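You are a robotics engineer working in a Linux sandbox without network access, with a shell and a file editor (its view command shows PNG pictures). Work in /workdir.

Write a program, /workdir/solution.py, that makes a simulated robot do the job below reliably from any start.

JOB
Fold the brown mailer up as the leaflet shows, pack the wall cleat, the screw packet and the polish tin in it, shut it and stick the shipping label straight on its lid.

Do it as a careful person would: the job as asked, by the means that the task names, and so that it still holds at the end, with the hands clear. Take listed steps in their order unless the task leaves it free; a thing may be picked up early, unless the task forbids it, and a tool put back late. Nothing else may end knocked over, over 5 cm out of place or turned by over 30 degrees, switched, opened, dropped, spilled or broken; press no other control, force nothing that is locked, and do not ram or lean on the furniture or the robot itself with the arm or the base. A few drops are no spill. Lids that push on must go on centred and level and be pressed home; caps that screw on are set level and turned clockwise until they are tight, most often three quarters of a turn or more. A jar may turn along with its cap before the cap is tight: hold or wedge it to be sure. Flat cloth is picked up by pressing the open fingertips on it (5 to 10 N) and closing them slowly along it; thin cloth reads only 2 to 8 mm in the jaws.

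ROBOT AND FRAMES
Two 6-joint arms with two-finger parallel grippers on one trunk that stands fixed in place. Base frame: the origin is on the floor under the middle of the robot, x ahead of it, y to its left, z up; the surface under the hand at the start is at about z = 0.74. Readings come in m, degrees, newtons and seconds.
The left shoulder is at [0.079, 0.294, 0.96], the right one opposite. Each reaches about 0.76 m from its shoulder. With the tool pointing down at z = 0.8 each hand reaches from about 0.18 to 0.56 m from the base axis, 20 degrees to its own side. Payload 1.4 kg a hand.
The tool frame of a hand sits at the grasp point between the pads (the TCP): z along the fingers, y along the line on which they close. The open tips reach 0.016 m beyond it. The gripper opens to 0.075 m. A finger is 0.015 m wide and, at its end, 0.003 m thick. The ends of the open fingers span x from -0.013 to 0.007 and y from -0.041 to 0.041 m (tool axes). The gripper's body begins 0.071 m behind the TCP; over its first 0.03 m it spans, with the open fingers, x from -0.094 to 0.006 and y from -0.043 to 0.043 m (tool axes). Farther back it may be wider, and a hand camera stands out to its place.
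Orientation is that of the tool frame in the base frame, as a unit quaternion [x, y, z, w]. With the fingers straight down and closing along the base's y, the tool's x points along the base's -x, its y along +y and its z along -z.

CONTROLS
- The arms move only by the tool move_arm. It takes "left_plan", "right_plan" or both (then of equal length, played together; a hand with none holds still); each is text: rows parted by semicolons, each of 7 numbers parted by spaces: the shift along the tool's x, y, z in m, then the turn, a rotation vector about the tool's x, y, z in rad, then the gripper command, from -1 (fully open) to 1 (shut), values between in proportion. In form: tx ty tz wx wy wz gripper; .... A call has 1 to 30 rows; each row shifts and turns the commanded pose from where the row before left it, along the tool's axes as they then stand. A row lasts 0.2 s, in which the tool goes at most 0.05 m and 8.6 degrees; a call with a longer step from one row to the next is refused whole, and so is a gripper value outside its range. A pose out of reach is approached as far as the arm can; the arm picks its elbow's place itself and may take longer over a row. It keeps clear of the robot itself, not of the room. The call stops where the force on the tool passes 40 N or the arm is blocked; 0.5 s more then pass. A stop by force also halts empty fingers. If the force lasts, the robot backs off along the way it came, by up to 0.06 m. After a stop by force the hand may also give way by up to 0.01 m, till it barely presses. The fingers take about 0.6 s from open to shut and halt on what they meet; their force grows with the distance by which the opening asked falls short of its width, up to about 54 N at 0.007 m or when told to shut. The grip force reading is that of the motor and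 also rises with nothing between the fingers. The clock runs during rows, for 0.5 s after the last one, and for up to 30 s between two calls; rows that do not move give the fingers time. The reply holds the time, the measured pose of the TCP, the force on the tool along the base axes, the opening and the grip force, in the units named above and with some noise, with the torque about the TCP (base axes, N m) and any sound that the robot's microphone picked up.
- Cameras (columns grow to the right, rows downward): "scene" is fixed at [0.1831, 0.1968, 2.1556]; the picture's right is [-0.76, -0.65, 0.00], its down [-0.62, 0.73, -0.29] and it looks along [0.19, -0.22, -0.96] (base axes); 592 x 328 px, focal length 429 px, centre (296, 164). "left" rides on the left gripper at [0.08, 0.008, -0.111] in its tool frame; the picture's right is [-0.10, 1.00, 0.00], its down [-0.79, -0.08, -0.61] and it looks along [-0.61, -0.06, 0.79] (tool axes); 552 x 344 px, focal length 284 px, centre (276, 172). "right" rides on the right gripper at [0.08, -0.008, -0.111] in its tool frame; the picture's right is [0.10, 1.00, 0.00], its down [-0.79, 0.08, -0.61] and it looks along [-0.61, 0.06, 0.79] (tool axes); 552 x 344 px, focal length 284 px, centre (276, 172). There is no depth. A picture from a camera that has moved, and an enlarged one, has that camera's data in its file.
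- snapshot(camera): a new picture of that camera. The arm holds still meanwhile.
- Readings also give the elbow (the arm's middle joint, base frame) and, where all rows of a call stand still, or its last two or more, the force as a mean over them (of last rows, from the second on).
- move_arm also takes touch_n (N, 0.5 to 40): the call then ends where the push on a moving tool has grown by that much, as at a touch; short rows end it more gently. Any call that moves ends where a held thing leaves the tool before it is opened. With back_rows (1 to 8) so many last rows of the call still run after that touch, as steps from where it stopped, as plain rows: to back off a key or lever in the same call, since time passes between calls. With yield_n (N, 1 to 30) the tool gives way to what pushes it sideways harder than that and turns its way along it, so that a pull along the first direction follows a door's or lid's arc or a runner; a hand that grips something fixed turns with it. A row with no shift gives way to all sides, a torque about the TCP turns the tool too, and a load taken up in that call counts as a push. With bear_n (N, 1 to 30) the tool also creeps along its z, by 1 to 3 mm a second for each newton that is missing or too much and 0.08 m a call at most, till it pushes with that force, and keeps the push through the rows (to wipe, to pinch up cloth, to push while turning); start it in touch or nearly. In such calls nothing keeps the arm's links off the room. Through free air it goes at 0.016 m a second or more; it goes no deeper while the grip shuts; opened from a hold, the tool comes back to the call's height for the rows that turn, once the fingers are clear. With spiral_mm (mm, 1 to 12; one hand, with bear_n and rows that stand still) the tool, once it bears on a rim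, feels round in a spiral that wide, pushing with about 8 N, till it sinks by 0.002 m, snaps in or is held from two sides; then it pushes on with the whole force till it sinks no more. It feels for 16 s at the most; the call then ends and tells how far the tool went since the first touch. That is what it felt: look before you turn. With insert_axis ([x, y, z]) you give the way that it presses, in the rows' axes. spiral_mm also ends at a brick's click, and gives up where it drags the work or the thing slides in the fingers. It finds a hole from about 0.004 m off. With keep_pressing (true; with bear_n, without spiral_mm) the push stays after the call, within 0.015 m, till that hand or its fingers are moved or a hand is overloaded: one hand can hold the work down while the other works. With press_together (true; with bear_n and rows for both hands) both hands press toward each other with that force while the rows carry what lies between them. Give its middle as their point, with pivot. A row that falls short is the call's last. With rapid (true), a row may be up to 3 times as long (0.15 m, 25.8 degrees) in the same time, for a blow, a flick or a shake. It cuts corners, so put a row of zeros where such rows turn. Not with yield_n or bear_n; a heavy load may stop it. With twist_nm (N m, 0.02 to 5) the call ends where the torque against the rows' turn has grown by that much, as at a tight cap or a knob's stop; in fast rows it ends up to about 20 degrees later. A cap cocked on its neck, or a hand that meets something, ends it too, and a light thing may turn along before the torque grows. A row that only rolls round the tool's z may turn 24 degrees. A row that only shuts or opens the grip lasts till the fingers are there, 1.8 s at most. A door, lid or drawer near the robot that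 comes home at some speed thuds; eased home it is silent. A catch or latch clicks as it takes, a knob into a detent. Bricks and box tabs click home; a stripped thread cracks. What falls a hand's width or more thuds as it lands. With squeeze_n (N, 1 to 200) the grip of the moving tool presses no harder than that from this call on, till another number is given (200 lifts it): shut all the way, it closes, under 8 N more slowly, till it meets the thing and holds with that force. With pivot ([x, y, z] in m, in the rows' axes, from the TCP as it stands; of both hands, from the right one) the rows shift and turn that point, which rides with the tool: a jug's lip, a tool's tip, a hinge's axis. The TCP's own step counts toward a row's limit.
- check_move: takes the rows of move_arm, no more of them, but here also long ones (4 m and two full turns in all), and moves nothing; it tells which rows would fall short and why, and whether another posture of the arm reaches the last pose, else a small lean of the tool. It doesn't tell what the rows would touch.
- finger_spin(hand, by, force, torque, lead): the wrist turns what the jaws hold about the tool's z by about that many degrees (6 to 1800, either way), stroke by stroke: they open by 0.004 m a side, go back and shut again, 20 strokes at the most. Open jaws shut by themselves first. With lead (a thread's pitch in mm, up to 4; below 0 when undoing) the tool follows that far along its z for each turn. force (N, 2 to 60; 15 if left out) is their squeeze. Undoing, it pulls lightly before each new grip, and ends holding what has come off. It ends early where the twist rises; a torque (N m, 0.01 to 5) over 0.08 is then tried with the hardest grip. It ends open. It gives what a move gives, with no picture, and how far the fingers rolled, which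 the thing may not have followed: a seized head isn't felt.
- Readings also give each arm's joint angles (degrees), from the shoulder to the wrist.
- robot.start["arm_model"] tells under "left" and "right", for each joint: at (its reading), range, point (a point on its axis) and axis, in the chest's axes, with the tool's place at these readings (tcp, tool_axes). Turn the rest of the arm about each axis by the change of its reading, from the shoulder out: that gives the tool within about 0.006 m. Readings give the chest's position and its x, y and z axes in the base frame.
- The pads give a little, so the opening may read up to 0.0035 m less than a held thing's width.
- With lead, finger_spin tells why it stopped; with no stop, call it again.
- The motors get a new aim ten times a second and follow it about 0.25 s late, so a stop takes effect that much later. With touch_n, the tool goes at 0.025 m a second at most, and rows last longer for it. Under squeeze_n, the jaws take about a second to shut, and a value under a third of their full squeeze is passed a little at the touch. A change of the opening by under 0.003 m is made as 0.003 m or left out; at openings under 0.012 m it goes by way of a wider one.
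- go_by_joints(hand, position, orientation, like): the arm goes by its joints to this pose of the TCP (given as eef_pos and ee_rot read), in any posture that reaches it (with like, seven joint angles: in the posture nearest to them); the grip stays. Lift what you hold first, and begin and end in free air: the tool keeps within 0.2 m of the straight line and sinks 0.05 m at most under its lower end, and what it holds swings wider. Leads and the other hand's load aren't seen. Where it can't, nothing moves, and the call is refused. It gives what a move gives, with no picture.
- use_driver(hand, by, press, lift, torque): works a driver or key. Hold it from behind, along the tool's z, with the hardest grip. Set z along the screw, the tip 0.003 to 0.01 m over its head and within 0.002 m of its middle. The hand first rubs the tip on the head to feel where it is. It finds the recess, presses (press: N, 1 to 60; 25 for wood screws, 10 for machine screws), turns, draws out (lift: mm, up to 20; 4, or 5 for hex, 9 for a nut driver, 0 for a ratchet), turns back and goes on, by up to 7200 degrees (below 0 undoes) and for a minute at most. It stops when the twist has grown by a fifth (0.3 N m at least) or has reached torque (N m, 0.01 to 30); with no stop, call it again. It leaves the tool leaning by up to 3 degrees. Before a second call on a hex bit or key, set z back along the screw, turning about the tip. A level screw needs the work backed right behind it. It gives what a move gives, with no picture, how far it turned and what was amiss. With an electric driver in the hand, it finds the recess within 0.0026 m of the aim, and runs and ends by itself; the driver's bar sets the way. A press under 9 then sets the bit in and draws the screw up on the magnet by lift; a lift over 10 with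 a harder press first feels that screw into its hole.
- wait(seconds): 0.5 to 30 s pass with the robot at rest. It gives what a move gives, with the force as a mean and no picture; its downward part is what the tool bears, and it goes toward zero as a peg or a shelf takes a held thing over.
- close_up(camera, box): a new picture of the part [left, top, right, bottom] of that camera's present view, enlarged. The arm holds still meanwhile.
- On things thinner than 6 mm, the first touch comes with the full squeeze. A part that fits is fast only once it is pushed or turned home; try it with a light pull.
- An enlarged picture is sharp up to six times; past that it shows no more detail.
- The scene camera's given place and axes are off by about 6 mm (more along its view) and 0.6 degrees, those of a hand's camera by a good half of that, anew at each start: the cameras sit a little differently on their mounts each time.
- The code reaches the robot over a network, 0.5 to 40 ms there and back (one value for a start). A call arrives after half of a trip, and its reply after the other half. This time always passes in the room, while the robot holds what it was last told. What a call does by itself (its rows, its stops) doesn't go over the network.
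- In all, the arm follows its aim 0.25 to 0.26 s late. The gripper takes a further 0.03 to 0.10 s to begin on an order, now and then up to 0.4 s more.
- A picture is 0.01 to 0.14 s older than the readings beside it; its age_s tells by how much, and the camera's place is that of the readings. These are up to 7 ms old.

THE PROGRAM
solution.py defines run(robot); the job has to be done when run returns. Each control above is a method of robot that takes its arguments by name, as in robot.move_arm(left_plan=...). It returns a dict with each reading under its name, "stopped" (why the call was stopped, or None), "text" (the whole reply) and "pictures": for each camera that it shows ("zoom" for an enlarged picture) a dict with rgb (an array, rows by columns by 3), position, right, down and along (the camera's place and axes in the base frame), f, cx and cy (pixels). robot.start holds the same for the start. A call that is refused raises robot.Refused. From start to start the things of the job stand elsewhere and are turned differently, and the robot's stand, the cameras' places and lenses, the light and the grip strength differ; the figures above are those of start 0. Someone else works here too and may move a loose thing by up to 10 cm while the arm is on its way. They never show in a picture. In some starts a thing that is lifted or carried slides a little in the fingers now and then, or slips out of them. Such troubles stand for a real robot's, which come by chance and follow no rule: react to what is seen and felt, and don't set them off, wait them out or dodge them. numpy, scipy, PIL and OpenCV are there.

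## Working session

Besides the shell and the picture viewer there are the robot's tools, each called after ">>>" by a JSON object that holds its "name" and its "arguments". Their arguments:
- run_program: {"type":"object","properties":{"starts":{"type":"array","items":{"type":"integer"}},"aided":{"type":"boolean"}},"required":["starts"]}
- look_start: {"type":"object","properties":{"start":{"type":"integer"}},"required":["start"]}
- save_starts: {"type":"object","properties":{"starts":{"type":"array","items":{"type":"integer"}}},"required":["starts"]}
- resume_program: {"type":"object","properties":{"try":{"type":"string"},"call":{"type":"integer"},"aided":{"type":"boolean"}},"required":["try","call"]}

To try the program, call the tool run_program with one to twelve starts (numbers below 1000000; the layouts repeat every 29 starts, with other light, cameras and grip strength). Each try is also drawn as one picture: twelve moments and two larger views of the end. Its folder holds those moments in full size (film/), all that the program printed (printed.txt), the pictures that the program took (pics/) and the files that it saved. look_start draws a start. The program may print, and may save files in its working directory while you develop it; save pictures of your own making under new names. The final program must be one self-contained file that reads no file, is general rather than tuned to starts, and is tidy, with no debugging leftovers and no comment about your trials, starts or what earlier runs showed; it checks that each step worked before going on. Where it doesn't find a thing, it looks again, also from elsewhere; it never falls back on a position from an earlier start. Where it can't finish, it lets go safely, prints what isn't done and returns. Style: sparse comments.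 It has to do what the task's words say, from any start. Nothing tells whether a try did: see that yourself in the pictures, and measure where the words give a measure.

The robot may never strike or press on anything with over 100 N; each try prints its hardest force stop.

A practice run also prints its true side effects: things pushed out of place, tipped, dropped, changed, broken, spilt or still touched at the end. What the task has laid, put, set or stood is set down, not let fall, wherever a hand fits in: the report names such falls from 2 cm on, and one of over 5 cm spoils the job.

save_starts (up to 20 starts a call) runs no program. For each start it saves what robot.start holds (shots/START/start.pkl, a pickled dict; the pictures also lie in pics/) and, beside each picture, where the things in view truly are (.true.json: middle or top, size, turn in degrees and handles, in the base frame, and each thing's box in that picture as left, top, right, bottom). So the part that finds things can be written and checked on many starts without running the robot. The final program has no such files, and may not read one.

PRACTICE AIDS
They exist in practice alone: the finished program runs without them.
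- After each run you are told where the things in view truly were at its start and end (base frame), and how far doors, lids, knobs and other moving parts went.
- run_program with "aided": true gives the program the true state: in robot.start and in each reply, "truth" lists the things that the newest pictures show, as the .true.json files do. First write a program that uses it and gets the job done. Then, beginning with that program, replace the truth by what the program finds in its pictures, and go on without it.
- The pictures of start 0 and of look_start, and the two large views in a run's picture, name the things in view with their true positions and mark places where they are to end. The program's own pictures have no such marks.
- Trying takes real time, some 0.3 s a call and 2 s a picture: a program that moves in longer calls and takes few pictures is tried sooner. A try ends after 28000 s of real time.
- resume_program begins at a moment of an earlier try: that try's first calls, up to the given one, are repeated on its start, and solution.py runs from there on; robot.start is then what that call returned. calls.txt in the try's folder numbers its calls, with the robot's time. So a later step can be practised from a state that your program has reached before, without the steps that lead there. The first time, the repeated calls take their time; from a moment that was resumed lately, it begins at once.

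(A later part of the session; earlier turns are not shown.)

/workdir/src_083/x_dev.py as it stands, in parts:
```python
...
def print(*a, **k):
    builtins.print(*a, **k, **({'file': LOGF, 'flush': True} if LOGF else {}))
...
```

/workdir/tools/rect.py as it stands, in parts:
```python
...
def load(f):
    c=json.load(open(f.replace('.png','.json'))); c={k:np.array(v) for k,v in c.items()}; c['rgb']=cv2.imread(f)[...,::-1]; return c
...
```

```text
truly, at the end (base frame, m): brown mailer middle [0.321, -0.055, 0.741], turned -95.0 degrees; wall cleat middle [0.297, 0.3, 0.748], turned -31.0 degrees; brown mailer inside top [0.325, -0.056, 0.743], turned -95.0 degrees; screw packet middle [0.604, 0.186, 0.748], turned -148.0 degrees; polish tin middle [0.421, 0.269, 0.748], turned 176.0 degrees; shipping label middle [0.452, -0.002, 0.863], turned -49.0 degrees; brown mailer back wall middle [0.421, -0.064, 0.741], turned to -0.0 degrees (shut 90.0, open 0.0); brown mailer left back ear middle [0.43, 0.065, 0.741], turned to 0.0 degrees (shut 90.0, open 0.0); brown mailer lid middle [0.518, -0.073, 0.741], turned to -0.0 degrees (shut 90.0, open 0.0); brown mailer left outer wall middle [0.333, 0.082, 0.741], turned to 0.0 degrees (shut 90.0, open 0.0); brown mailer left lid wing middle [0.53, 0.045, 0.741], turned to 0.0 degrees (shut 90.0, open 0.0); brown mailer left wall top middle [0.336, 0.12, 0.741], turned to 0.0 degrees (shut 90.0, open 0.0); brown mailer left inner wall middle [0.339, 0.157, 0.741], turned to 0.0 degrees (shut 90.0, open 0.0); brown mailer right back ear middle [0.408, -0.193, 0.741], turned to 0.0 degrees (shut 90.0, open 0.0); brown mailer front wall middle [0.221, -0.047, 0.741], turned to 0.0 degrees (shut 90.0, open 0.0); brown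 mailer right lid wing middle [0.509, -0.19, 0.741], turned to 0.0 degrees (shut 90.0, open 0.0)
truly, parts that move: brown mailer left inner wall turns from 90 (shut) to 0 (open) degrees: 0 at the start, 0 to 0 on the way, 0 at the end; brown mailer left wall top turns from 90 (shut) to 0 (open) degrees: 0 at the start, 0 to 0 on the way, 0 at the end; brown mailer left outer wall turns from 90 (shut) to 0 (open) degrees: 0 at the start, 0 to 0 on the way, 0 at the end; brown mailer left back ear turns from 90 (shut) to 0 (open) degrees: 0 at the start, 0 to 0 on the way, 0 at the end; brown mailer right outer wall turns from 90 (shut) to 0 (open) degrees: 0 at the start, 0 to 0 on the way, 0 at the end; brown mailer back wall turns from 90 (shut) to 0 (open) degrees: -0 at the start, -0 to -0 on the way, -0 at the end; brown mailer left front ear turns from 90 (shut) to 0 (open) degrees: -0 at the start, -0 to -0 on the way, -0 at the end; brown mailer front wall turns from 90 (shut) to 0 (open) degrees: 0 at the start, 0 to 0 on the way, 0 at the end
RESULT 70 True 16.899514861448903

start 22: the program ran to its end; ended at 81 s after 64 calls; force stops 0; side effects: kit label is still touched; picture: runs/084_start22/film.png
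truly, at the start (base frame, m): brown mailer middle [0.515, -0.178, 0.741], turned -14.0 degrees; wall cleat middle [0.331, 0.3, 0.748], turned -175.0 degrees; brown mailer inside top [0.516, -0.174, 0.743], turned -14.0 degrees; screw packet middle [0.587, 0.233, 0.748], turned -179.0 degrees; polish tin middle [0.481, 0.326, 0.748], turned -159.0 degrees; shipping label middle [0.34, -0.44, 0.815], turned -67.0 degrees; brown mailer left inner wall middle [0.309, -0.125, 0.741], turned to 0.0 degrees (shut 90.0, open 0.0); brown mailer left wall top middle [0.345, -0.134, 0.741], turned to 0.0 degrees (shut 90.0, open 0.0); brown mailer left lid wing middle [0.451, 0.045, 0.741], turned to 0.0 degrees (shut 90.0, open 0.0); brown mailer left outer wall middle [0.382, -0.143, 0.741], turned to 0.0 degrees (shut 90.0, open 0.0); brown mailer left front ear middle [0.365, -0.241, 0.741], turned to -0.0 degrees (shut 90.0, open 0.0); brown mailer left back ear middle [0.414, -0.05, 0.741], turned to 0.0 degrees (shut 90.0, open 0.0); brown mailer lid middle [0.565, 0.015, 0.741], turned to 0.0 degrees (shut 90.0, open 0.0); brown mailer front wall middle [0.491, -0.274, 0.741], turned to 0.0 degrees (shut 90.0, open 0.0); brown mailer tuck flap middle [0.588, 0.106, 0.741], turned to -0.0 degrees (shut 90.0, open 0.0); brown mailer back wall middle [0.54, -0.081, 0.741], turned to -0.0 degrees (shut 90.0, open 0.0)
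truly, at the end (base frame, m): brown mailer middle [0.515, -0.178, 0.741], turned -14.0 degrees; wall cleat middle [0.331, 0.3, 0.748], turned -175.0 degrees; brown mailer inside top [0.516, -0.174, 0.743], turned -14.0 degrees; screw packet middle [0.587, 0.233, 0.748], turned -179.0 degrees; polish tin middle [0.481, 0.326, 0.748], turned -159.0 degrees; shipping label middle [0.451, -0.002, 0.863], turned -49.0 degrees; brown mailer left back ear middle [0.414, -0.05, 0.741], turned to 0.0 degrees (shut 90.0, open 0.0); brown mailer left lid wing middle [0.451, 0.045, 0.741], turned to 0.0 degrees (shut 90.0, open 0.0); brown mailer left outer wall middle [0.382, -0.143, 0.741], turned to 0.0 degrees (shut 90.0, open 0.0); brown mailer left wall top middle [0.345, -0.134, 0.741], turned to 0.0 degrees (shut 90.0, open 0.0); brown mailer back wall middle [0.54, -0.081, 0.741], turned to -0.0 degrees (shut 90.0, open 0.0); brown mailer lid middle [0.565, 0.015, 0.741], turned to 0.0 degrees (shut 90.0, open 0.0); brown mailer left inner wall middle [0.309, -0.125, 0.741], turned to 0.0 degrees (shut 90.0, open 0.0); brown mailer tuck flap middle [0.588, 0.106, 0.741], turned to -0.0 degrees (shut 90.0, open 0.0); brown mailer left front ear middle [0.365, -0.241, 0.741], turned to -0.0 degrees (shut 90.0, open 0.0); brown mailer right lid wing middle [0.679, -0.014, 0.741], turned to 0.0 degrees (shut 90.0, open 0.0)
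truly, parts that move: brown mailer left inner wall turns from 90 (shut) to 0 (open) degrees: 0 at the start, 0 to 0 on the way, 0 at the end; brown mailer left wall top turns from 90 (shut) to 0 (open) degrees: 0 at the start, 0 to 0 on the way, 0 at the end; brown mailer left lid wing turns from 90 (shut) to 0 (open) degrees: 0 at the start, 0 to 0 on the way, 0 at the end; brown mailer left outer wall turns from 90 (shut) to 0 (open) degrees: 0 at the start, 0 to 0 on the way, 0 at the end; brown mailer left front ear turns from 90 (shut) to 0 (open) degrees: -0 at the start, -0 to -0 on the way, -0 at the end; brown mailer left back ear turns from 90 (shut) to 0 (open) degrees: 0 at the start, 0 to 0 on the way, 0 at the end; brown mailer lid turns from 90 (shut) to 0 (open) degrees: 0 at the start, 0 to 0 on the way, 0 at the end; brown mailer front wall turns from 90 (shut) to 0 (open) degrees: 0 at the start, 0 to 0 on the way, 0 at the end
RESULT 65 True 14.834235605108201

start 23: the program ran to its end; ended at 82 s after 64 calls; force stops 0; side effects: kit label is still touched; picture: runs/084_start23/film.png
truly, at the start (base frame, m): brown mailer middle [0.253, 0.017, 0.741], turned -80.0 degrees; wall cleat middle [0.333, 0.404, 0.748], turned 107.0 degrees; brown mailer inside top [0.257, 0.018, 0.743], turned -80.0 degrees; screw packet middle [0.462, 0.283, 0.748], turned 176.0 degrees; polish tin middle [0.376, 0.279, 0.748], turned 37.0 degrees; shipping label middle [0.263, -0.363, 0.815], turned -118.0 degrees; brown mailer right outer wall middle [0.277, -0.119, 0.741], turned to 0.0 degrees (shut 90.0, open 0.0); brown mailer back wall middle [0.352, 0.035, 0.741], turned to -0.0 degrees (shut 90.0, open 0.0); brown mailer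 right back ear middle [0.373, -0.093, 0.741], turned to 0.0 degrees (shut 90.0, open 0.0); brown mailer left back ear middle [0.327, 0.162, 0.741], turned to 0.0 degrees (shut 90.0, open 0.0); brown mailer front wall middle [0.155, 0.0, 0.741], turned to 0.0 degrees (shut 90.0, open 0.0); brown mailer right wall top middle [0.284, -0.156, 0.741], turned to 0.0 degrees (shut 90.0, open 0.0); brown mailer right front ear middle [0.179, -0.128, 0.741], turned to -0.0 degrees (shut 90.0, open 0.0); brown mailer left inner wall middle [0.216, 0.227, 0.741], turned to 0.0 degrees (shut 90.0, open 0.0); brown mailer left lid wing middle [0.429, 0.168, 0.741], turned to 0.0 degrees (shut 90.0, open 0.0); brown mailer left wall top middle [0.222, 0.19, 0.741], turned to 0.0 degrees (shut 90.0, open 0.0)
truly, at the end (base frame, m): brown mailer middle [0.253, 0.017, 0.741], turned -80.0 degrees; wall cleat middle [0.333, 0.404, 0.748], turned 107.0 degrees; brown mailer inside top [0.257, 0.018, 0.743], turned -80.0 degrees; screw packet middle [0.462, 0.283, 0.748], turned 176.0 degrees; polish tin middle [0.376, 0.279, 0.748], turned 37.0 degrees; shipping label middle [0.39, -0.02, 0.864], turned -92.0 degrees; brown mailer back wall middle [0.352, 0.035, 0.741], turned to -0.0 degrees (shut 90.0, open 0.0); brown mailer right back ear middle [0.373, -0.093, 0.741], turned to 0.0 degrees (shut 90.0, open 0.0); brown mailer lid middle [0.448, 0.052, 0.741], turned to -0.0 degrees (shut 90.0, open 0.0); brown mailer right lid wing middle [0.47, -0.064, 0.741], turned to 0.0 degrees (shut 90.0, open 0.0); brown mailer right outer wall middle [0.277, -0.119, 0.741], turned to 0.0 degrees (shut 90.0, open 0.0); brown mailer left back ear middle [0.327, 0.162, 0.741], turned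 to 0.0 degrees (shut 90.0, open 0.0); brown mailer right wall top middle [0.284, -0.156, 0.741], turned to 0.0 degrees (shut 90.0, open 0.0); brown mailer left lid wing middle [0.429, 0.168, 0.741], turned to 0.0 degrees (shut 90.0, open 0.0); brown mailer tuck flap middle [0.542, 0.069, 0.741], turned to -0.0 degrees (shut 90.0, open 0.0); brown mailer left outer wall middle [0.229, 0.153, 0.741], turned to 0.0 degrees (shut 90.0, open 0.0)
truly, parts that move: brown mailer right outer wall turns from 90 (shut) to 0 (open) degrees: 0 at the start, 0 to 0 on the way, 0 at the end; brown mailer back wall turns from 90 (shut) to 0 (open) degrees: -0 at the start, -0 to -0 on the way, -0 at the end; brown mailer right back ear turns from 90 (shut) to 0 (open) degrees: 0 at the start, 0 to 0 on the way, 0 at the end; brown mailer left back ear turns from 90 (shut) to 0 (open) degrees: 0 at the start, 0 to 0 on the way, 0 at the end; brown mailer front wall turns from 90 (shut) to 0 (open) degrees: 0 at the start, 0 to 0 on the way, 0 at the end; brown mailer right wall top turns from 90 (shut) to 0 (open) degrees: 0 at the start, 0 to 0 on the way, 0 at the end; brown mailer right front ear turns from 90 (shut) to 0 (open) degrees: -0 at the start, -0 to -0 on the way, -0 at the end; brown mailer left inner wall turns from 90 (shut) to 0 (open) degrees: 0 at the start, 0 to 0 on the way, 0 at the end
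RESULT 65 True 17.555555503997773

start 25: the program ran to its end; ended at 85 s after 67 calls; force stops 0; side effects: kit label is still touched; picture: runs/084_start25/film.png
truly, at the start (base frame, m): brown mailer middle [0.318, -0.039, 0.741], turned -90.0 degrees; wall cleat middle [0.315, 0.283, 0.748], turned -87.0 degrees; brown mailer inside top [0.322, -0.039, 0.743], turned -90.0 degrees; screw packet middle [0.588, 0.171, 0.748], turned -44.0 degrees; polish tin middle [0.448, 0.265, 0.748], turned -99.0 degrees; shipping label middle [0.281, -0.387, 0.815], turned -102.0 degrees; brown mailer left inner wall middle [0.319, 0.175, 0.741], turned to 0.0 degrees (shut 90.0, open 0.0); brown mailer left wall top middle [0.319, 0.137, 0.741], turned to 0.0 degrees (shut 90.0, open 0.0); brown mailer right outer wall middle [0.317, -0.177, 0.741], turned to 0.0 degrees (shut 90.0, open 0.0); brown mailer left outer wall middle [0.319, 0.099, 0.741], turned to 0.0 degrees (shut 90.0, open 0.0); brown mailer back wall middle [0.418, -0.039, 0.741], turned to -0.0 degrees (shut 90.0, open 0.0); brown mailer right wall top middle [0.317, -0.214, 0.741], turned to 0.0 degrees (shut 90.0, open 0.0); brown mailer front wall middle [0.218, -0.038, 0.741], turned to 0.0 degrees (shut 90.0, open 0.0); brown mailer right back ear middle [0.416, -0.169, 0.741], turned to 0.0 degrees (shut 90.0, open 0.0); brown mailer right front ear middle [0.219, -0.168, 0.741], turned to -0.0 degrees (shut 90.0, open 0.0); brown mailer left back ear middle [0.417, 0.09, 0.741], turned to 0.0 degrees (shut 90.0, open 0.0)
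truly, at the end (base frame, m): brown mailer middle [0.318, -0.039, 0.741], turned -90.0 degrees; wall cleat middle [0.315, 0.283, 0.748], turned -87.0 degrees; brown mailer inside top [0.322, -0.039, 0.743], turned -90.0 degrees; screw packet middle [0.588, 0.171, 0.748], turned -44.0 degrees; polish tin middle [0.448, 0.265, 0.748], turned -99.0 degrees; shipping label middle [0.382, -0.017, 0.871], turned -90.0 degrees; brown mailer back wall middle [0.418, -0.039, 0.741], turned to -0.0 degrees (shut 90.0, open 0.0); brown mailer left outer wall middle [0.319, 0.099, 0.741], turned to 0.0 degrees (shut 90.0, open 0.0); brown mailer left back ear middle [0.417, 0.09, 0.741], turned to 0.0 degrees (shut 90.0, open 0.0); brown mailer front wall middle [0.218, -0.038, 0.741], turned to 0.0 degrees (shut 90.0, open 0.0); brown mailer lid middle [0.517, -0.04, 0.741], turned to -0.0 degrees (shut 90.0, open 0.0); brown mailer right back ear middle [0.416, -0.169, 0.741], turned to 0.0 degrees (shut 90.0, open 0.0); brown mailer left wall top middle [0.319, 0.137, 0.741], turned to 0.0 degrees (shut 90.0, open 0.0); brown mailer right outer wall middle [0.317, -0.177, 0.741], turned to 0.0 degrees (shut 90.0, open 0.0); brown mailer left front ear middle [0.22, 0.091, 0.741], turned to -0.0 degrees (shut 90.0, open 0.0); brown mailer left lid wing middle [0.518, 0.078, 0.741], turned to 0.0 degrees (shut 90.0, open 0.0)
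truly, parts that move: brown mailer left inner wall turns from 90 (shut) to 0 (open) degrees: 0 at the start, 0 to 0 on the way, 0 at the end; brown mailer left wall top turns from 90 (shut) to 0 (open) degrees: 0 at the start, 0 to 0 on the way, 0 at the end; brown mailer right outer wall turns from 90 (shut) to 0 (open) degrees: 0 at the start, 0 to 0 on the way, 0 at the end; brown mailer left outer wall turns from 90 (shut) to 0 (open) degrees: 0 at the start, 0 to 0 on the way, 0 at the end; brown mailer back wall turns from 90 (shut) to 0 (open) degrees: -0 at the start, -0 to -0 on the way, -0 at the end; brown mailer right wall top turns from 90 (shut) to 0 (open) degrees: 0 at the start, 0 to 0 on the way, 0 at the end; brown mailer front wall turns from 90 (shut) to 0 (open) degrees: 0 at the start, 0 to 0 on the way, 0 at the end; brown mailer right back ear turns from 90 (shut) to 0 (open) degrees: 0 at the start, 0 to 0 on the way, 0 at the end
RESULT 70 False 15

start 28: the program ran to its end; ended at 85 s after 68 calls; force stops 0; side effects: kit label is still touched; picture: runs/084_start28/film.png
truly, at the start (base frame, m): brown mailer middle [0.382, 0.006, 0.741], turned -74.0 degrees; wall cleat middle [0.486, 0.312, 0.748], turned -18.0 degrees; brown mailer inside top [0.386, 0.007, 0.743], turned -74.0 degrees; screw packet middle [0.605, 0.293, 0.748], turned 67.0 degrees; polish tin middle [0.361, 0.347, 0.748], turned 170.0 degrees; shipping label middle [0.484, -0.352, 0.815], turned -58.0 degrees; brown mailer right front ear middle [0.322, -0.145, 0.741], turned to -0.0 degrees (shut 90.0, open 0.0); brown mailer front wall middle [0.286, -0.02, 0.741], turned to 0.0 degrees (shut 90.0, open 0.0); brown mailer right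 outer wall middle [0.419, -0.127, 0.741], turned to 0.0 degrees (shut 90.0, open 0.0); brown mailer right wall top middle [0.429, -0.163, 0.741], turned to 0.0 degrees (shut 90.0, open 0.0); brown mailer right inner wall middle [0.439, -0.199, 0.741], turned to 0.0 degrees (shut 90.0, open 0.0); brown mailer right back ear middle [0.512, -0.092, 0.741], turned to 0.0 degrees (shut 90.0, open 0.0); brown mailer back wall middle [0.478, 0.033, 0.741], turned to -0.0 degrees (shut 90.0, open 0.0); brown mailer left front ear middle [0.252, 0.104, 0.741], turned to -0.0 degrees (shut 90.0, open 0.0); brown mailer left outer wall middle [0.345, 0.139, 0.741], turned to 0.0 degrees (shut 90.0, open 0.0); brown mailer left wall top middle [0.335, 0.176, 0.741], turned to 0.0 degrees (shut 90.0, open 0.0)
truly, at the end (base frame, m): brown mailer middle [0.382, 0.006, 0.741], turned -74.0 degrees; wall cleat middle [0.486, 0.312, 0.748], turned -18.0 degrees; brown mailer inside top [0.386, 0.007, 0.743], turned -74.0 degrees; screw packet middle [0.605, 0.293, 0.748], turned 67.0 degrees; polish tin middle [0.361, 0.347, 0.748], turned 170.0 degrees; shipping label middle [0.451, 0.022, 0.864], turned -49.0 degrees; brown mailer back wall middle [0.478, 0.033, 0.741], turned to -0.0 degrees (shut 90.0, open 0.0); brown mailer front wall middle [0.286, -0.02, 0.741], turned to 0.0 degrees (shut 90.0, open 0.0); brown mailer right outer wall middle [0.419, -0.127, 0.741], turned to 0.0 degrees (shut 90.0, open 0.0); brown mailer left outer wall middle [0.345, 0.139, 0.741], turned to 0.0 degrees (shut 90.0, open 0.0); brown mailer right back ear middle [0.512, -0.092, 0.741], turned to 0.0 degrees (shut 90.0, open 0.0); brown mailer left back ear middle [0.442, 0.158, 0.741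], turned to 0.0 degrees (shut 90.0, open 0.0); brown mailer lid middle [0.573, 0.06, 0.741], turned to -0.0 degrees (shut 90.0, open 0.0); brown mailer right wall top middle [0.429, -0.163, 0.741], turned to 0.0 degrees (shut 90.0, open 0.0); brown mailer left wall top middle [0.335, 0.176, 0.741], turned to 0.0 degrees (shut 90.0, open 0.0); brown mailer right front ear middle [0.322, -0.145, 0.741], turned to -0.0 degrees (shut 90.0, open 0.0)
truly, parts that move: brown mailer right front ear turns from 90 (shut) to 0 (open) degrees: -0 at the start, -0 to -0 on the way, -0 at the end; brown mailer front wall turns from 90 (shut) to 0 (open) degrees: 0 at the start, 0 to 0 on the way, 0 at the end; brown mailer right outer wall turns from 90 (shut) to 0 (open) degrees: 0 at the start, 0 to 0 on the way, 0 at the end; brown mailer right wall top turns from 90 (shut) to 0 (open) degrees: 0 at the start, 0 to 0 on the way, 0 at the end; brown mailer right inner wall turns from 90 (shut) to 0 (open) degrees: 0 at the start, 0 to 0 on the way, 0 at the end; brown mailer right back ear turns from 90 (shut) to 0 (open) degrees: 0 at the start, 0 to 0 on the way, 0 at the end; brown mailer back wall turns from 90 (shut) to 0 (open) degrees: -0 at the start, -0 to -0 on the way, -0 at the end; brown mailer left front ear turns from 90 (shut) to 0 (open) degrees: -0 at the start, -0 to -0 on the way, -0 at the end
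RESULT 45 True 16.369015781667592
```

```bash
cd /workdir; for s in 9 12 14 18 19 20 22 23 25 28; do echo == $s; sed -n '/CK 1/,$p' runs/084_start$s/log.txt | grep -v '^ *File\|^    \|\^^\|sight \|^Traceback\|CK 1' | cut -c1-150; done; python3 - <<'E'
import pickle
for n,aim,r,o in pickle.load(open('/workdir/runs/084_start14/log.pkl','rb'))[-3:]: print(n,[l for l in r['text'].split('\n') if 'reach' in l],r['right_eef_pos'],r['right_joint angles'])
E
```

```text
== 9
[49] label 0.99 [ 328.9 -397.3  815. ] [ 327.6 -396.6  818.6] -72.5 [-0.6  0.6] [0.331, -0.395, 0.815]
[49] plan 90 -20 70 45 0.00 [378.   0.] -90.0
[54] ready [-15.5 -24.5  -1.7] [-1.   0.6 -0.8] 75.1 [ 331. -395.  815.] -73.0 0
[58] pinched [-15.1 -21.5  18.3] [2.6 0.3 0. ] 0.30 [ 341. -391.  831.] -73.0 0
[61] taken [-16.2  30.8 131. ] [ 0.3 -0.6 -2. ] 0.30 [ 367. -381.  912.] -72.0 72
[66] in hand 0.80 [ -8.7 -17.1   5.4] [-1.5  0.6  1. ]
== 12
[49] label 1.00 [ 350.3 -386.8  815. ] [ 349.6 -387.4  815.9] -80.5 [ 2.2 12.6] [0.352, -0.382, 0.815]
[49] plan 90 -20 65 45 0.00 [378.   0.] -90.0
[55] ready [-15.9 -31.1  -1.1] [ 3.5  1.2 -1.3] 58.0 [ 352. -382.  815.] -80.0 0
[59] pinched [-18.4 -23.4  16.1] [ 2.4 -0.5 -0.2] 0.00 [ 352. -382.  815.] -80.0 0
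[62] taken [-17.7  22.9 129.6] [ 1.3 -1.  -2.3] 0.00 [ 352. -382.  815.] -80.0 0
[65] in hand 0.04 [-0.1 16.5  0.1] [-0.1 -0.3  1.8]
[66] in hand 0.00 [0. 0. 0.] [0. 0. 0.]
== 14
[49] label 0.99 [ 244.8 -391.7  815. ] [ 244.8 -391.3  815. ] -107.7 [ 8.  16.4] [0.248, -0.387, 0.815]
[49] plan 90 -20 75 45 0.00 [378.   0.] -90.0
t recent call last):
<run_path>.Trouble: a pose was out of reach

== 18
[49] label 1.00 [ 398.2 -395.8  815. ] [ 397.6 -396.2  816.5] -70.7 [0.8 2.5] [0.4, -0.392, 0.815]
[49] plan 90 -20 55 45 0.00 [378.   0.] -90.0
[53] ready [-16.5 -42.5  -1. ] [0.4 1.1 2.3] 41.0 [ 400. -392.  815.] -70.0 0
[57] pinched [-16.8 -26.4  15.5] [1.2 1.5 1. ] 0.20 [ 407. -391.  829.] -71.0 0
[60] taken [-16.1  10.8 123.6] [ 0.6 -0.6 -1.5] 0.20 [ 424. -386.  908.] -70.0 59
[65] in hand 0.90 [ 1.3  0.1 -4.2] [-0.8 -0.2 -0.4]
== 19
[49] label 1.00 [ 390.7 -361.6  815. ] [ 390.  -360.9  815.9] -76.1 [-0.   3.6] [0.394, -0.358, 0.815]
[49] plan 90 -20 55 45 0.00 [378.   0.] -90.0
[54] ready [-16.3 -41.3  -0.8] [-3.5 -0.2  1. ] 41.0 [ 394. -358.  815.] -76.0 0
[58] pinched [-15.8 -25.1  14.6] [1.2 0.9 0.4] 0.30 [ 400. -357.  829.] -76.0 0
[61] taken [-17.   12.2 123.3] [ 1.1 -1.  -3.1] 0.30 [ 418. -351.  908.] -76.0 59
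[66] in hand 0.89 [-1.7 -2.7 -2.5] [-1.1  0.3  0.1]
== 20
[52] label 1.00 [ 307.5 -446.4  815. ] [ 306.9 -445.9  815.6] -61.3 [-2.4 -1.7] [0.31, -0.445, 0.815]
[52] plan -90 -20 70 45 0.00 [430.   0.] -50.0
[52] tight travel right 18.7
[59] ready [-15.5 -24.7  -2.6] [ 1.4 -1.6  0.2] 75.0 [ 310. -445.  815.] -61.0 0
[63] pinched [-11.5 -23.9  18.8] [ 3.4 -2.3 -0.1] 0.30 [ 319. -440.  831.] -61.0 0
[66] taken [-13.7  22.9 129.3] [-1.1  0.1 -2.1] 0.30 [ 337. -428.  910.] -61.0 72
[71] in hand 0.90 [-5.3 -1.9 -3.1] [-1.3 -0.1  0.5]
== 22
[47] label 0.97 [ 339.8 -444.1  815. ] [ 339.1 -445.2  815. ] -67.4 [-1.  5.] [0.34, -0.44, 0.815]
[47] plan -90 -20 65 45 0.00 [430.   0.] -50.0
[52] ready [-16.3 -31.2  -1.4] [-0.8 -0.4  3. ] 58.1 [ 340. -440.  815.] -67.0 0
[56] pinched [-14.1 -22.4  16.3] [ 2.3 -1.5  0.8] 0.30 [ 349. -436.  830.] -67.0 0
[59] taken [-11.6  20.5 126.6] [ 1.1  0.1 -2.2] 0.30 [ 369. -432.  909.] -67.0 68
[64] in hand 0.81 [-2.7  0.2 -3.7] [-1.4 -0.2 -0.3]
== 23
[49] label 0.99 [ 258.7 -365.1  815. ] [ 258.2 -365.   815.1] -118.2 [ 9.2 16.9] [0.263, -0.363, 0.815]
[49] plan 90 -20 65 45 0.00 [378.   0.] -90.0
[53] ready [-16.  -32.7  -1.6] [0.  0.1 1.2] 57.9 [ 263. -363.  815.] -118.0 0
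[57] pinched [-17.6 -22.1  16.5] [ 3.3  0.4 -0.2] 0.30 [ 271. -367.  831.] -118.0 0
[60] taken [-18.3  20.6 127.4] [ 0.4 -0.6 -2.7] 0.30 [ 287. -377.  911.] -119.0 68
[64] in hand 0.81 [-0.6 -2.6 -4.6] [-0.9  0.6 -2.2]
== 25
[49] label 1.00 [ 278.2 -390.6  815. ] [ 277.9 -390.1  816.1] -101.5 [1.1 4.4] [0.281, -0.387, 0.815]
[49] plan 90 0 70 45 0.00 [378.   0.] -90.0
[54] ready [ -0.1 -24.9  -2.5] [-2.6  0.7 -0.3] 75.0 [ 281. -387.  815.] -102.0 0
[58] pinched [ -0.3 -16.7  19.2] [ 2.3 -1.4  0.1] 0.10 [ 291. -389.  837.] -102.0 21
[61] taken [  0.5  29.6 129.8] [ 0.6  0.9 -1.7] 0.10 [ 313. -393.  921.] -102.0 73
[66] in hand 0.42 [-3.   3.5 -0.7] [-3.  -3.  -0.4]
[67] in hand 0.00 [0. 0. 0.] [0. 0. 0.]
== 28
[49] label 0.97 [ 481.1 -355.2  815. ] [ 481.2 -355.3  814.9] -58.0 [-0.5  2.2] [0.484, -0.352, 0.815]
[49] plan -90 -20 45 45 0.00 [430.   23.9] -50.0
[56] ready [-16.  -46.7  -0.2] [ 0.3 -0.7  2.4] 31.0 [ 484. -352.  815.] -58.0 0
[60] pinched [-13.8 -28.8  13.8] [ 0.5 -0.7  2.4] 0.30 [ 488. -350.  827.] -58.0 0
[63] taken [-12.9  -2.7 115. ] [-0.3  0.1 -3.2] 0.30 [ 498. -344.  901.] -57.0 51
[68] in hand 0.91 [-5.4 -1.4 -2.9] [-1.3 -0.1  0.4]
51 [] [0.2216, -0.3574, 0.8482] [16.7, -15.0, 0.0, 156.8, 33.8, 115.2, -50.2]
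53 ["right hand out of reach, approached as far as the arm can: row 1 (row 1: the arm would meet the robot's body; short by 0.007 m and 1.0 degrees)"] [0.2228, -0.3577, 0.8405] [16.5, -13.2, 0.0, 157.8, 30.8, 115.2, -50.5]
55 ["right hand out of reach, approached as far as the arm can: row 1 (row 1: the arm would meet the robot's body; short by 0.013 m and 0.0 degrees)"] [0.2227, -0.3577, 0.8405] [16.5, -13.2, 0.0, 157.8, 30.7, 115.2, -50.5]
```

```bash
cd /workdir && wc -l src/*.py && cat src/j_label.py && cat src/k_job.py
```

```text
   116 src/a_geom.py
   103 src/b_arm.py
   130 src/c_mailer.py
   212 src/d_vision.py
    59 src/d_wares.py
   107 src/d_xlabel.py
   239 src/e_rig.py
   118 src/f_calib.py
   168 src/f_plan.py
   338 src/g_fold.py
   185 src/h_pack.py
   106 src/i_shut.py
   148 src/j_label.py
   226 src/k_job.py
     2 src/x1.py
     2 src/x2.py
    17 src/x3.py
    32 src/x_base.py
   102 src/x_dev.py
  2410 total


# ---------------------------------------------------------------- labelling

LABEL_SPOT = pose(None, vec(20, 0, 69.5) * MM)
FOLD = -16.7  # where the label's free end bends (mm from its middle)


class Pinch:
    """How the right hand holds the label's near end: its roll and sideways lean, and how deep the jaws take it (mm)."""

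    def __init__(self, roll, lean):
        self.roll, self.lean, self.depth = roll, lean, 15

    def at(self, frame, slope, y, z, off=0):
        """The pose with the fingers sloping down toward a label's far end, their tips off mm above a place."""
        R = frame[:3, :3] @ turn(EX, 90 - slope) @ turn(EY, self.lean) @ turn(EZ, self.roll) @ axes(-EZ, -EY)
        place = vec(np.clip(0.8 * self.lean, -28, 28), y + off * sind(slope), z + off * cosd(slope))
        return tool(R, apply(frame, place * MM))

    def lifting(self, label, slope):
        """Poses and jaw widths with which the lower finger lifts the label's free end until the jaws hold it."""
        wide = min((self.depth * sind(slope) + 10) / cosd(slope) + 2, 74)
        shallow = min(self.depth, (wide * cosd(slope) - 10) / sind(slope))  # keeps the upper finger off the feeder

        def jaws(share, jaw, off, back=0):
            angle, depth = slope * share, np.interp(share, (0.35, 0.8), (shallow, self.depth))
            y, z = vec(FOLD - back, 0) + (50 + FOLD) * vec(-cosd(angle), sind(angle)) + depth * vec(cosd(slope), -sind(slope))
            return self.at(label, slope, y, z, off * cosd(slope) + jaw / 2), jaw * MM

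        return ([jaws(0, wide, 0, 8 + shallow * cosd(slope)), jaws(0, wide, 0)]
                + [jaws(share, np.interp(share, (0.4, 1), (wide, 12)), 3) for share in np.linspace(0.125, 1, 8)]
                + [jaws(1, jaw, 2.4) for jaw in (8, 4, 0)])

    def bowed(self, frame, slope, share):
        """The pose that holds the label with its far end down, from flat (0) to just touching (1)."""
        low, free = vec(50 - FOLD, 0) + (50 + FOLD - self.depth) * vec(cosd(slope), sind(slope)), 100 - self.depth
        angle = np.interp(share, (0, 1), (np.degrees(np.arctan2(low[1], low[0])) + 2, hanging(slope)))
        reach = np.interp(share, (0, 0.5, 1), (norm(low), 0.3 * norm(low) + 0.7 * free, free))
        return self.at(frame, slope, 50 - reach * cosd(angle), reach * sind(angle))

    def leaving(self, frame, slope):
        return [self.at(frame, slope, y, z) for y, z in ((-42, 13), (-56, 10), (-70, 14), (-80, 45))]


def hanging(slope):
    return slope + 6 * cosd(slope)


def thumb(rig, frame, right):
    """The roomiest pose in which the left hand holds the laid label down beside the right hand, and its room."""
    options = [tool(leaning(yaw, lean), apply(frame, vec(x, 28, 0) * MM), CORNER)
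               for yaw in range(-120, 1, 20) for lean in (25, 40) for x in (0, -20, 20)]
    rooms = [min(rig.ease('left', T, None, 0), apart(rig, T, right) - 10, 30) for T in options]
    return options[int(np.argmax(rooms))], max(rooms)


def plan_label(rig, label, box):
    """Chooses the pinch, the slopes to take and to lay the label at, its frame on the lid and the box's place."""
    def room(T, jaw, spare=0):
        return min(rig.ease('right', T, None, jaw) + spare, 3 * rig.arm['right'].room(T))

    takes = []
    for roll, lean, slope in itertools.product((90, -90), (0, 20, -20, -40, -60), (35, 45, 55, 65, 70, 75)):
        pinch = Pinch(roll, lean)
        least = min(*[room(T, jaw, 12) for T, jaw in pinch.lifting(label, slope)[::3]],
                    room(shifted(pinch.bowed(label, slope, 1), EZ * 0.05), 0))
        if least > 9:
            takes.append((abs(slope - 42) + abs(lean) / 2 + 3 * max(22 - least, 0), pinch, slope))
    places = [(0, box)] + [(25 + abs(yaw + 90) / 4 + 100 * abs(y), on_table(x, box[1, 3] + y, yaw))
                           for x in (0.38, 0.43) for y in (0, -0.05) for yaw in (-90, -70, -50, -110)]
    lays = [(cost + abs(slope - 45) + flip / 4, slope, LABEL_SPOT @ pose(turn(EZ, flip)), place)
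            for cost, place in places for slope in (45, 55, 65, 75) for flip in (0, 180)]
    for (_, pinch, take), (_, lay, spot, place) in sorted(itertools.product(takes, lays), key=lambda p: p[0][0] + p[1][0]):
        frame = place @ spot
        low = pinch.bowed(frame, lay, 0)
        poses = [low, shifted(pinch.bowed(frame, lay, 1), EZ * 0.05)] + pinch.leaving(frame, lay)
        if all(room(T, 0.008) > 20 for T in poses) and thumb(rig, frame, low)[1] > 15:
            return pinch, take, lay, spot, place
    raise Trouble('the right hand cannot reach the label')


def take_label(rig, label, pinch, slope):
    """Peels the label off its feeder."""
    path = pinch.lifting(label, slope)
    first, jaw = path[0]
    travel(rig, 'right', shifted(first, EZ * 0.04 - first[:3, 2] * 0.04), None, jaw)
    extra = settle(rig, 'right', shifted(first, EZ * 0.015), jaw, 3 * MM)
    extra = settle(rig, 'right', first, jaw, 1.5 * MM, extra)
    dbg_label(rig, 'ready', label)
    path = [(shifted(T, extra), jaw) for T, jaw in path]
    rig.go('right', *path[1:6], step=0.003, rest=2)
    rig.go('right', *path[6:10], step=0.003, rest=2)
    try:
        rig.go('right', *path[10:], step=0.003, rest=2)
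    except Trouble:
        rig.go('right', (rig.goal('right'), 0), rest=3)
    dbg_label(rig, 'pinched', label)
    rig.go('right', *[shifted(pinch.bowed(label, slope, share), extra) for share in (0.25, 0.5, 0.75, 1)], step=0.004, rest=1)
    rig.go('right', shifted(rig.goal('right'), EZ * 0.05), step=0.015)


def aim_label(rig, pinch, slope, frame):
    """Holds the label over a frame and sees how it sits in the jaws: the frame to steer by, or None where it does not show."""
    nominal = pinch.bowed(frame, slope, 1)
    travel(rig, 'right', shifted(nominal, EZ * 0.05))
    settle(rig, 'right', shifted(nominal, EZ * 0.02), 0, MM)
    hangs = tool(frame[:3, :3] @ turn(EX, -hanging(slope)), apply(frame, EY * 0.05), EY * 0.05)
    guess = rig.where('right') @ inv(nominal) @ hangs
    for look in (lambda: rig.zoom(apply(guess, flat(rectangle(LABEL))), 0.04), lambda: rig.look('left')):
        label, share = fit_label([look()], guess, vec(0.008, 0.012, 0.0015, 0.04, 0.02, 0.06), (14, 8, 4, 2, 1.5))
        slid = gap(guess, label)
        dbg_note('in hand', round(share, 2), slid[:3] * 1000, np.degrees(slid[3:]))
        if share > 0.55:
            pinch.depth = np.clip(pinch.depth - slid[1] / MM, 8, 30)
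            return frame @ inv(nudge(slid * (1, 0, 0, 0, 0, 1)))
    return None


def lay_label(rig, pinch, slope, frame, aim):
    """Rolls the held label on to the lid from its far edge, holds it down and slides the fingers out."""
    travel(rig, 'right', shifted(pinch.bowed(aim, slope, 1), EZ * 0.025))
    extra = settle(rig, 'right', shifted(pinch.bowed(aim, slope, 1), EZ * 0.012), 0, MM)
    rig.go('right', *[shifted(pinch.bowed(aim, slope, share), extra) for share in np.linspace(1, 0, 7)], step=0.004, rest=1)
    dbg_label(rig, 'laid', frame)
    T, _ = thumb(rig, frame, rig.where('right'))
    travel(rig, 'left', shifted(T, EZ * 0.02 - T[:3, 2] * 0.04), None, 0)
    rig.go('left', shifted(T, EZ * 0.012), step=0.015)
    rig.go('left', rig.arm['left'].pushing(T, -EZ * 6), step=0.005, rest=3)
    dbg_note('thumb', apply(inv(frame), apply(rig.where('left'), TIP)) * 1000, rig.force('left'))
    rig.go('right', (rig.goal('right'), 0.008), rest=3)
    rig.go('right', *[shifted(T, extra) for T in pinch.leaving(aim, slope)], step=0.004, rest=1)
    dbg_label(rig, 'left', frame)
    rig.go('left', shifted(T, EZ * 0.03), step=0.01)
    travel(rig, 'right', parked('right'), None, JAW)


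def press_lid(rig, mailer, points):
    """Presses on the shut lid at some points about the label's middle (mm)."""
    spots = [tool(leaning(-50, 20), apply(mailer.place @ LABEL_SPOT, vec(x, y, 0) * MM), CORNER) for x, y in points]
    travel(rig, 'left', shifted(spots[0], EZ * 0.04), None, 0)
    for T in spots:
        above = shifted(T, EZ * 0.012)
        rig.go('left', above, rig.arm['left'].pushing(T, -EZ * 7), step=0.008, rest=2)
        dbg_note('press', tipat(rig, mailer, 'left'), rig.force('left'))
        rig.go('left', above, step=0.01)
    rig.go('left', shifted(rig.goal('left'), EZ * 0.04))
    travel(rig, 'left', parked('left'), None, JAW)


# ---------------------------------------------------------------- the job

def is_at(mailer, place, slack=1):
    d = gap(mailer.place, place)
    return norm(d[:2]) < 0.012 * slack and abs(np.degrees(d[5])) < 3.5 * slack


class Job:
    def __init__(self, robot):
        self.rig = Rig(robot)
        self.mailer = self.stations = None

    def see(self, angles=None, *free):
        self.mailer = observe(self.rig, self.mailer.folded(angles or {}), *free)

    def attempt(self, move, *args):
        """Makes a move; if it goes wrong the hands come home, so that what has come of it can be seen."""
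        try:
            move(self.rig, *args)
            return True
        except Trouble as trouble:
            print(f'Looking again, as {trouble}')
            free_hands(self.rig, self.mailer)
            return False
        finally:
            self.rig.anchor()

    def stays(self, name, angle, move, *args):
        """Folds a panel and looks whether it stays near an angle."""
        felt = self.attempt(move, self.mailer, *args)
        self.see({name: angle} if felt else {}, name)
        return abs(self.mailer.angles[name] - angle) < 0.45 * angle

    def crease(self, name, *args):
        if not any(self.stays(name, *args) for _ in range(3)):
            raise Trouble(f'the {name} does not stay folded')

    def pinch_flat(self, name, move, hand, carrier):
        """Folds a panel that is hard to see edge on; the jaws' width tells whether it lay flat on its carrier."""
        for _ in range(4):
            felt = self.attempt(move, self.mailer, hand)
            self.see({name: 92} if felt else {}, *carrier)
            if felt:
                return
        raise Trouble(f'the {name} does not get folded')

    def bring(self, place, slack, *how):
        """Shoves the mailer until it lies near a place."""
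        for _ in range(4):
            if is_at(self.mailer, place, slack):
                return
            count = 3 + int(norm(gap(self.mailer.place, place) * (1, 1, 0, 0, 0, 0.1)) / 0.015)
            self.attempt(shove, [blend(self.mailer.place, place, t) for t in np.linspace(0, 1, count)], *how)
            self.see()

    def place_box(self, place):
        for _ in range(3):
            if not is_at(self.mailer, place, 2):
                self.attempt(move_box, self.mailer, place)
                self.see({}, 'lid')

    def look_round(self):
        rig = self.rig
        views = [View(rig.robot.start['pictures']['scene'], rig.gain['scene'])]
        rig.move({hand: [(parked(hand), JAW)] for hand in HANDS}, rest=1)
        views.append(rig.look('scene'))
        rig.bench = Bench(views)
        for _ in range(3):
            self.mailer, agrees = calibrate(rig)
            if agrees:
                break
        else:
            raise Trouble('the cameras and the arms do not agree')
        for view in views:
            view.T = rig.scene.T
        rig.bench = Bench(views)
        locate_label(rig, self.mailer)
        travel(rig, 'right', parked('right'))
        self.stations = Stations(rig.bench)

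    def lay_out(self):
        rig, stations = self.rig, self.stations
        holds = [hold for middle in (0.01, 0.06) for hold in two_holds(vec(0, middle, CARD), 0.1, range(0, 360, 20))]
        for count in range(24):
            locate_items(rig, ITEMS, self.mailer)
            self.see()
            route = blank_route(rig.bench, self.mailer.place, stations.flat)
            box = Mailer(stations.packing, FORMED)
            move = Staging(rig, self.mailer, box, route, (stations.flat, stations.folding)).next_move()
            if move:
                self.attempt(rearrange, self.mailer, *move)
            elif is_at(self.mailer, stations.flat, 1.2 + count / 20):
                return
            else:
                self.attempt(shove, route, holds)
        raise Trouble('the flat mailer does not get to where it can be folded')

    def fold_back(self):
        for hand in HANDS:
            self.crease(f'{hand} back ear', 92, crease_back_ear, hand)
        self.crease('back', 45, crease_back_wall, self.stations.folding)

    def fold_front(self):
        holds = two_holds(EZ * CARD, 0.14, (180,)) + two_holds(vec(0, -0.02, CARD), 0.075, (180,))
        for shift, slack, push in ((0, 1.3, 9), (0, 1, 13), (-0.012, 0.6, 11), (-0.02, 0.6, 13), (0.008, 0.6, 15)):
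            self.bring(shifted(self.stations.folding, EX * shift), slack, holds, self.mailer)
            if self.stays('front', 85, crease_front_wall, push):
                break
        else:
            raise Trouble('the front wall does not stay folded')
        self.mailer.angles['front'] = 85
        for hand in HANDS:
            self.pinch_flat(f'{hand} front ear', crease_front_ear, hand, ())

    def roll_walls(self, rig):
        """Rolls the side walls that still lie flat; one hand steadies the box while the other works."""
        def side(hand):
            return Side(rig, self.mailer, hand)

        def roll(hand):
            roll_side_wall(rig, self.mailer, hand)
            self.mailer.angles |= {name: angle for name, angle in FORMED.items() if name.startswith(hand)}
            let_go(side(OTHER[hand]))
            withdraw(rig, OTHER[hand])

        if self.mailer.angles['left inner']:
            grip_wall(side('left'))
        else:
            back = self.mailer.angles['back']
            pinch_ear(side('right'), back, (30, 38))
            swing_back_wall(side('right'), back, back, 88, (30, 38))
            self.see({'back': 88}, 'back')
            roll('left')
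        slide(rig, self.mailer, self.stations.last_wall, 'left')
        self.see({'back': 89, 'front': 88})
        roll('right')
        slide(rig, self.mailer, self.stations.packing, 'right')
        let_go(side('right'), 0.04, 0.085)
        rig.go('right', parked('right'))

    def fold_sides(self):
        for _ in range(4):
            self.attempt(self.roll_walls)
            if self.mailer.angles['right inner']:
                self.see(FORMED, 'lid')
                return self.place_box(self.stations.packing)
            if self.mailer.angles['left inner']:
                self.see()
            else:
                self.see({'back': 50}, 'back')
        raise Trouble('the side walls do not get rolled in')

    def pack(self):
        rig, loose = self.rig, list(ITEMS)
        for _ in range(12):
            locate_items(rig, loose, self.mailer)
            name = loose[0]
            grasp = best_grasp(rig, name, rig.bench.items[name], self.mailer, LEANS[name])
            move = None if grasp else Staging(rig, self.mailer, self.mailer).next_move()
            if grasp:
                self.attempt(carry, name, grasp, self.mailer)
            elif move:
                self.attempt(rearrange, self.mailer, *move)
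            else:
                raise Trouble(f'the {name} is out of reach')
            self.see({}, 'lid')
            if is_packed(rig, self.mailer, name):
                del loose[0], rig.bench.items[name]
            if not loose:
                return
        raise Trouble(f'the {loose[0]} does not get into the box')

    def fold_lid(self):
        self.place_box(self.stations.shutting)
        for hand in HANDS:
            self.pinch_flat(f'{hand} wing', crease_wing, hand, ['lid'])
        for _ in range(3):
            if self.attempt(crease_tuck, self.mailer):
                return self.see({'lid': -12, 'tuck': 84}, 'lid')
            self.see({}, 'lid')
        raise Trouble('the tuck does not get folded')

    def shut(self):
        is_shut(self.rig, self.mailer)
        for _ in range(4):
            place, felt = self.mailer.place, self.attempt(shut_lid, self.mailer)
            self.see({'lid': 91 if felt else 35, 'back': 91, 'tuck': 90})
            if felt and is_at(self.mailer, place, 1.5) and is_shut(self.rig, self.mailer):
                return
        raise Trouble('the lid does not stay shut')

    def label(self):
        rig = self.rig
        for _ in range(6):
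            label = locate_label(rig, self.mailer)
            pinch, take, lay, spot, place = plan_label(rig, label, self.mailer.place)
            dbg_note('plan', pinch.roll, pinch.lean, take, lay, heading(spot), place[:2, 3] * 1000, heading(place))
            if not is_at(self.mailer, place, 1.5):
                self.bring(place, 1, two_holds(EZ * LABEL_SPOT[2, 3], 0.075, (180,)), None, PRESSES[2:3])
                self.attempt(press_lid, self.mailer, [(-20, -36)])
                self.see()
            elif self.attempt(take_label, label, pinch, take):
                self.see()
                frame = self.mailer.place @ spot
                aim = aim_label(rig, pinch, lay, frame)
                if aim is not None or on_feeder(rig, label[:3, 3], self.mailer)[1] < 0.7:
                    break
                rig.go('right', (rig.goal('right'), JAW), rest=2)
        else:
            raise Trouble('the label does not come off its feeder')
        self.attempt(lay_label, pinch, lay, frame, frame if aim is None else aim)
        spots = [(x * way, y) for y, way in ((33, 1), (0, -1), (-36, 1)) for x in (-30, 0, 30)]
        if not any(self.attempt(press_lid, self.mailer, spots) for _ in range(2)):
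            raise Trouble('the label does not get pressed down')
        self.see()
        frame = self.mailer.place @ spot
        stuck, share = fit_label([rig.zoom(apply(frame, flat(rectangle(LABEL))), 0.03)], frame,
                                 vec(0.012, 0.012, 0.0005, 0.002, 0.002, 0.08), (14, 8, 4, 2, 1.5))
        dbg_note('stuck', round(share, 2), gap(frame, stuck)[:3] * 1000, np.degrees(gap(frame, stuck)[3:]))
        if share < 0.5 or abs(np.degrees(gap(frame, stuck)[5])) > 5:
            raise Trouble('the label does not lie straight on the lid')


STEPS = (Job.look_round, Job.lay_out, Job.fold_back, Job.fold_front, Job.fold_sides, Job.pack, Job.fold_lid, Job.shut, Job.label)
```

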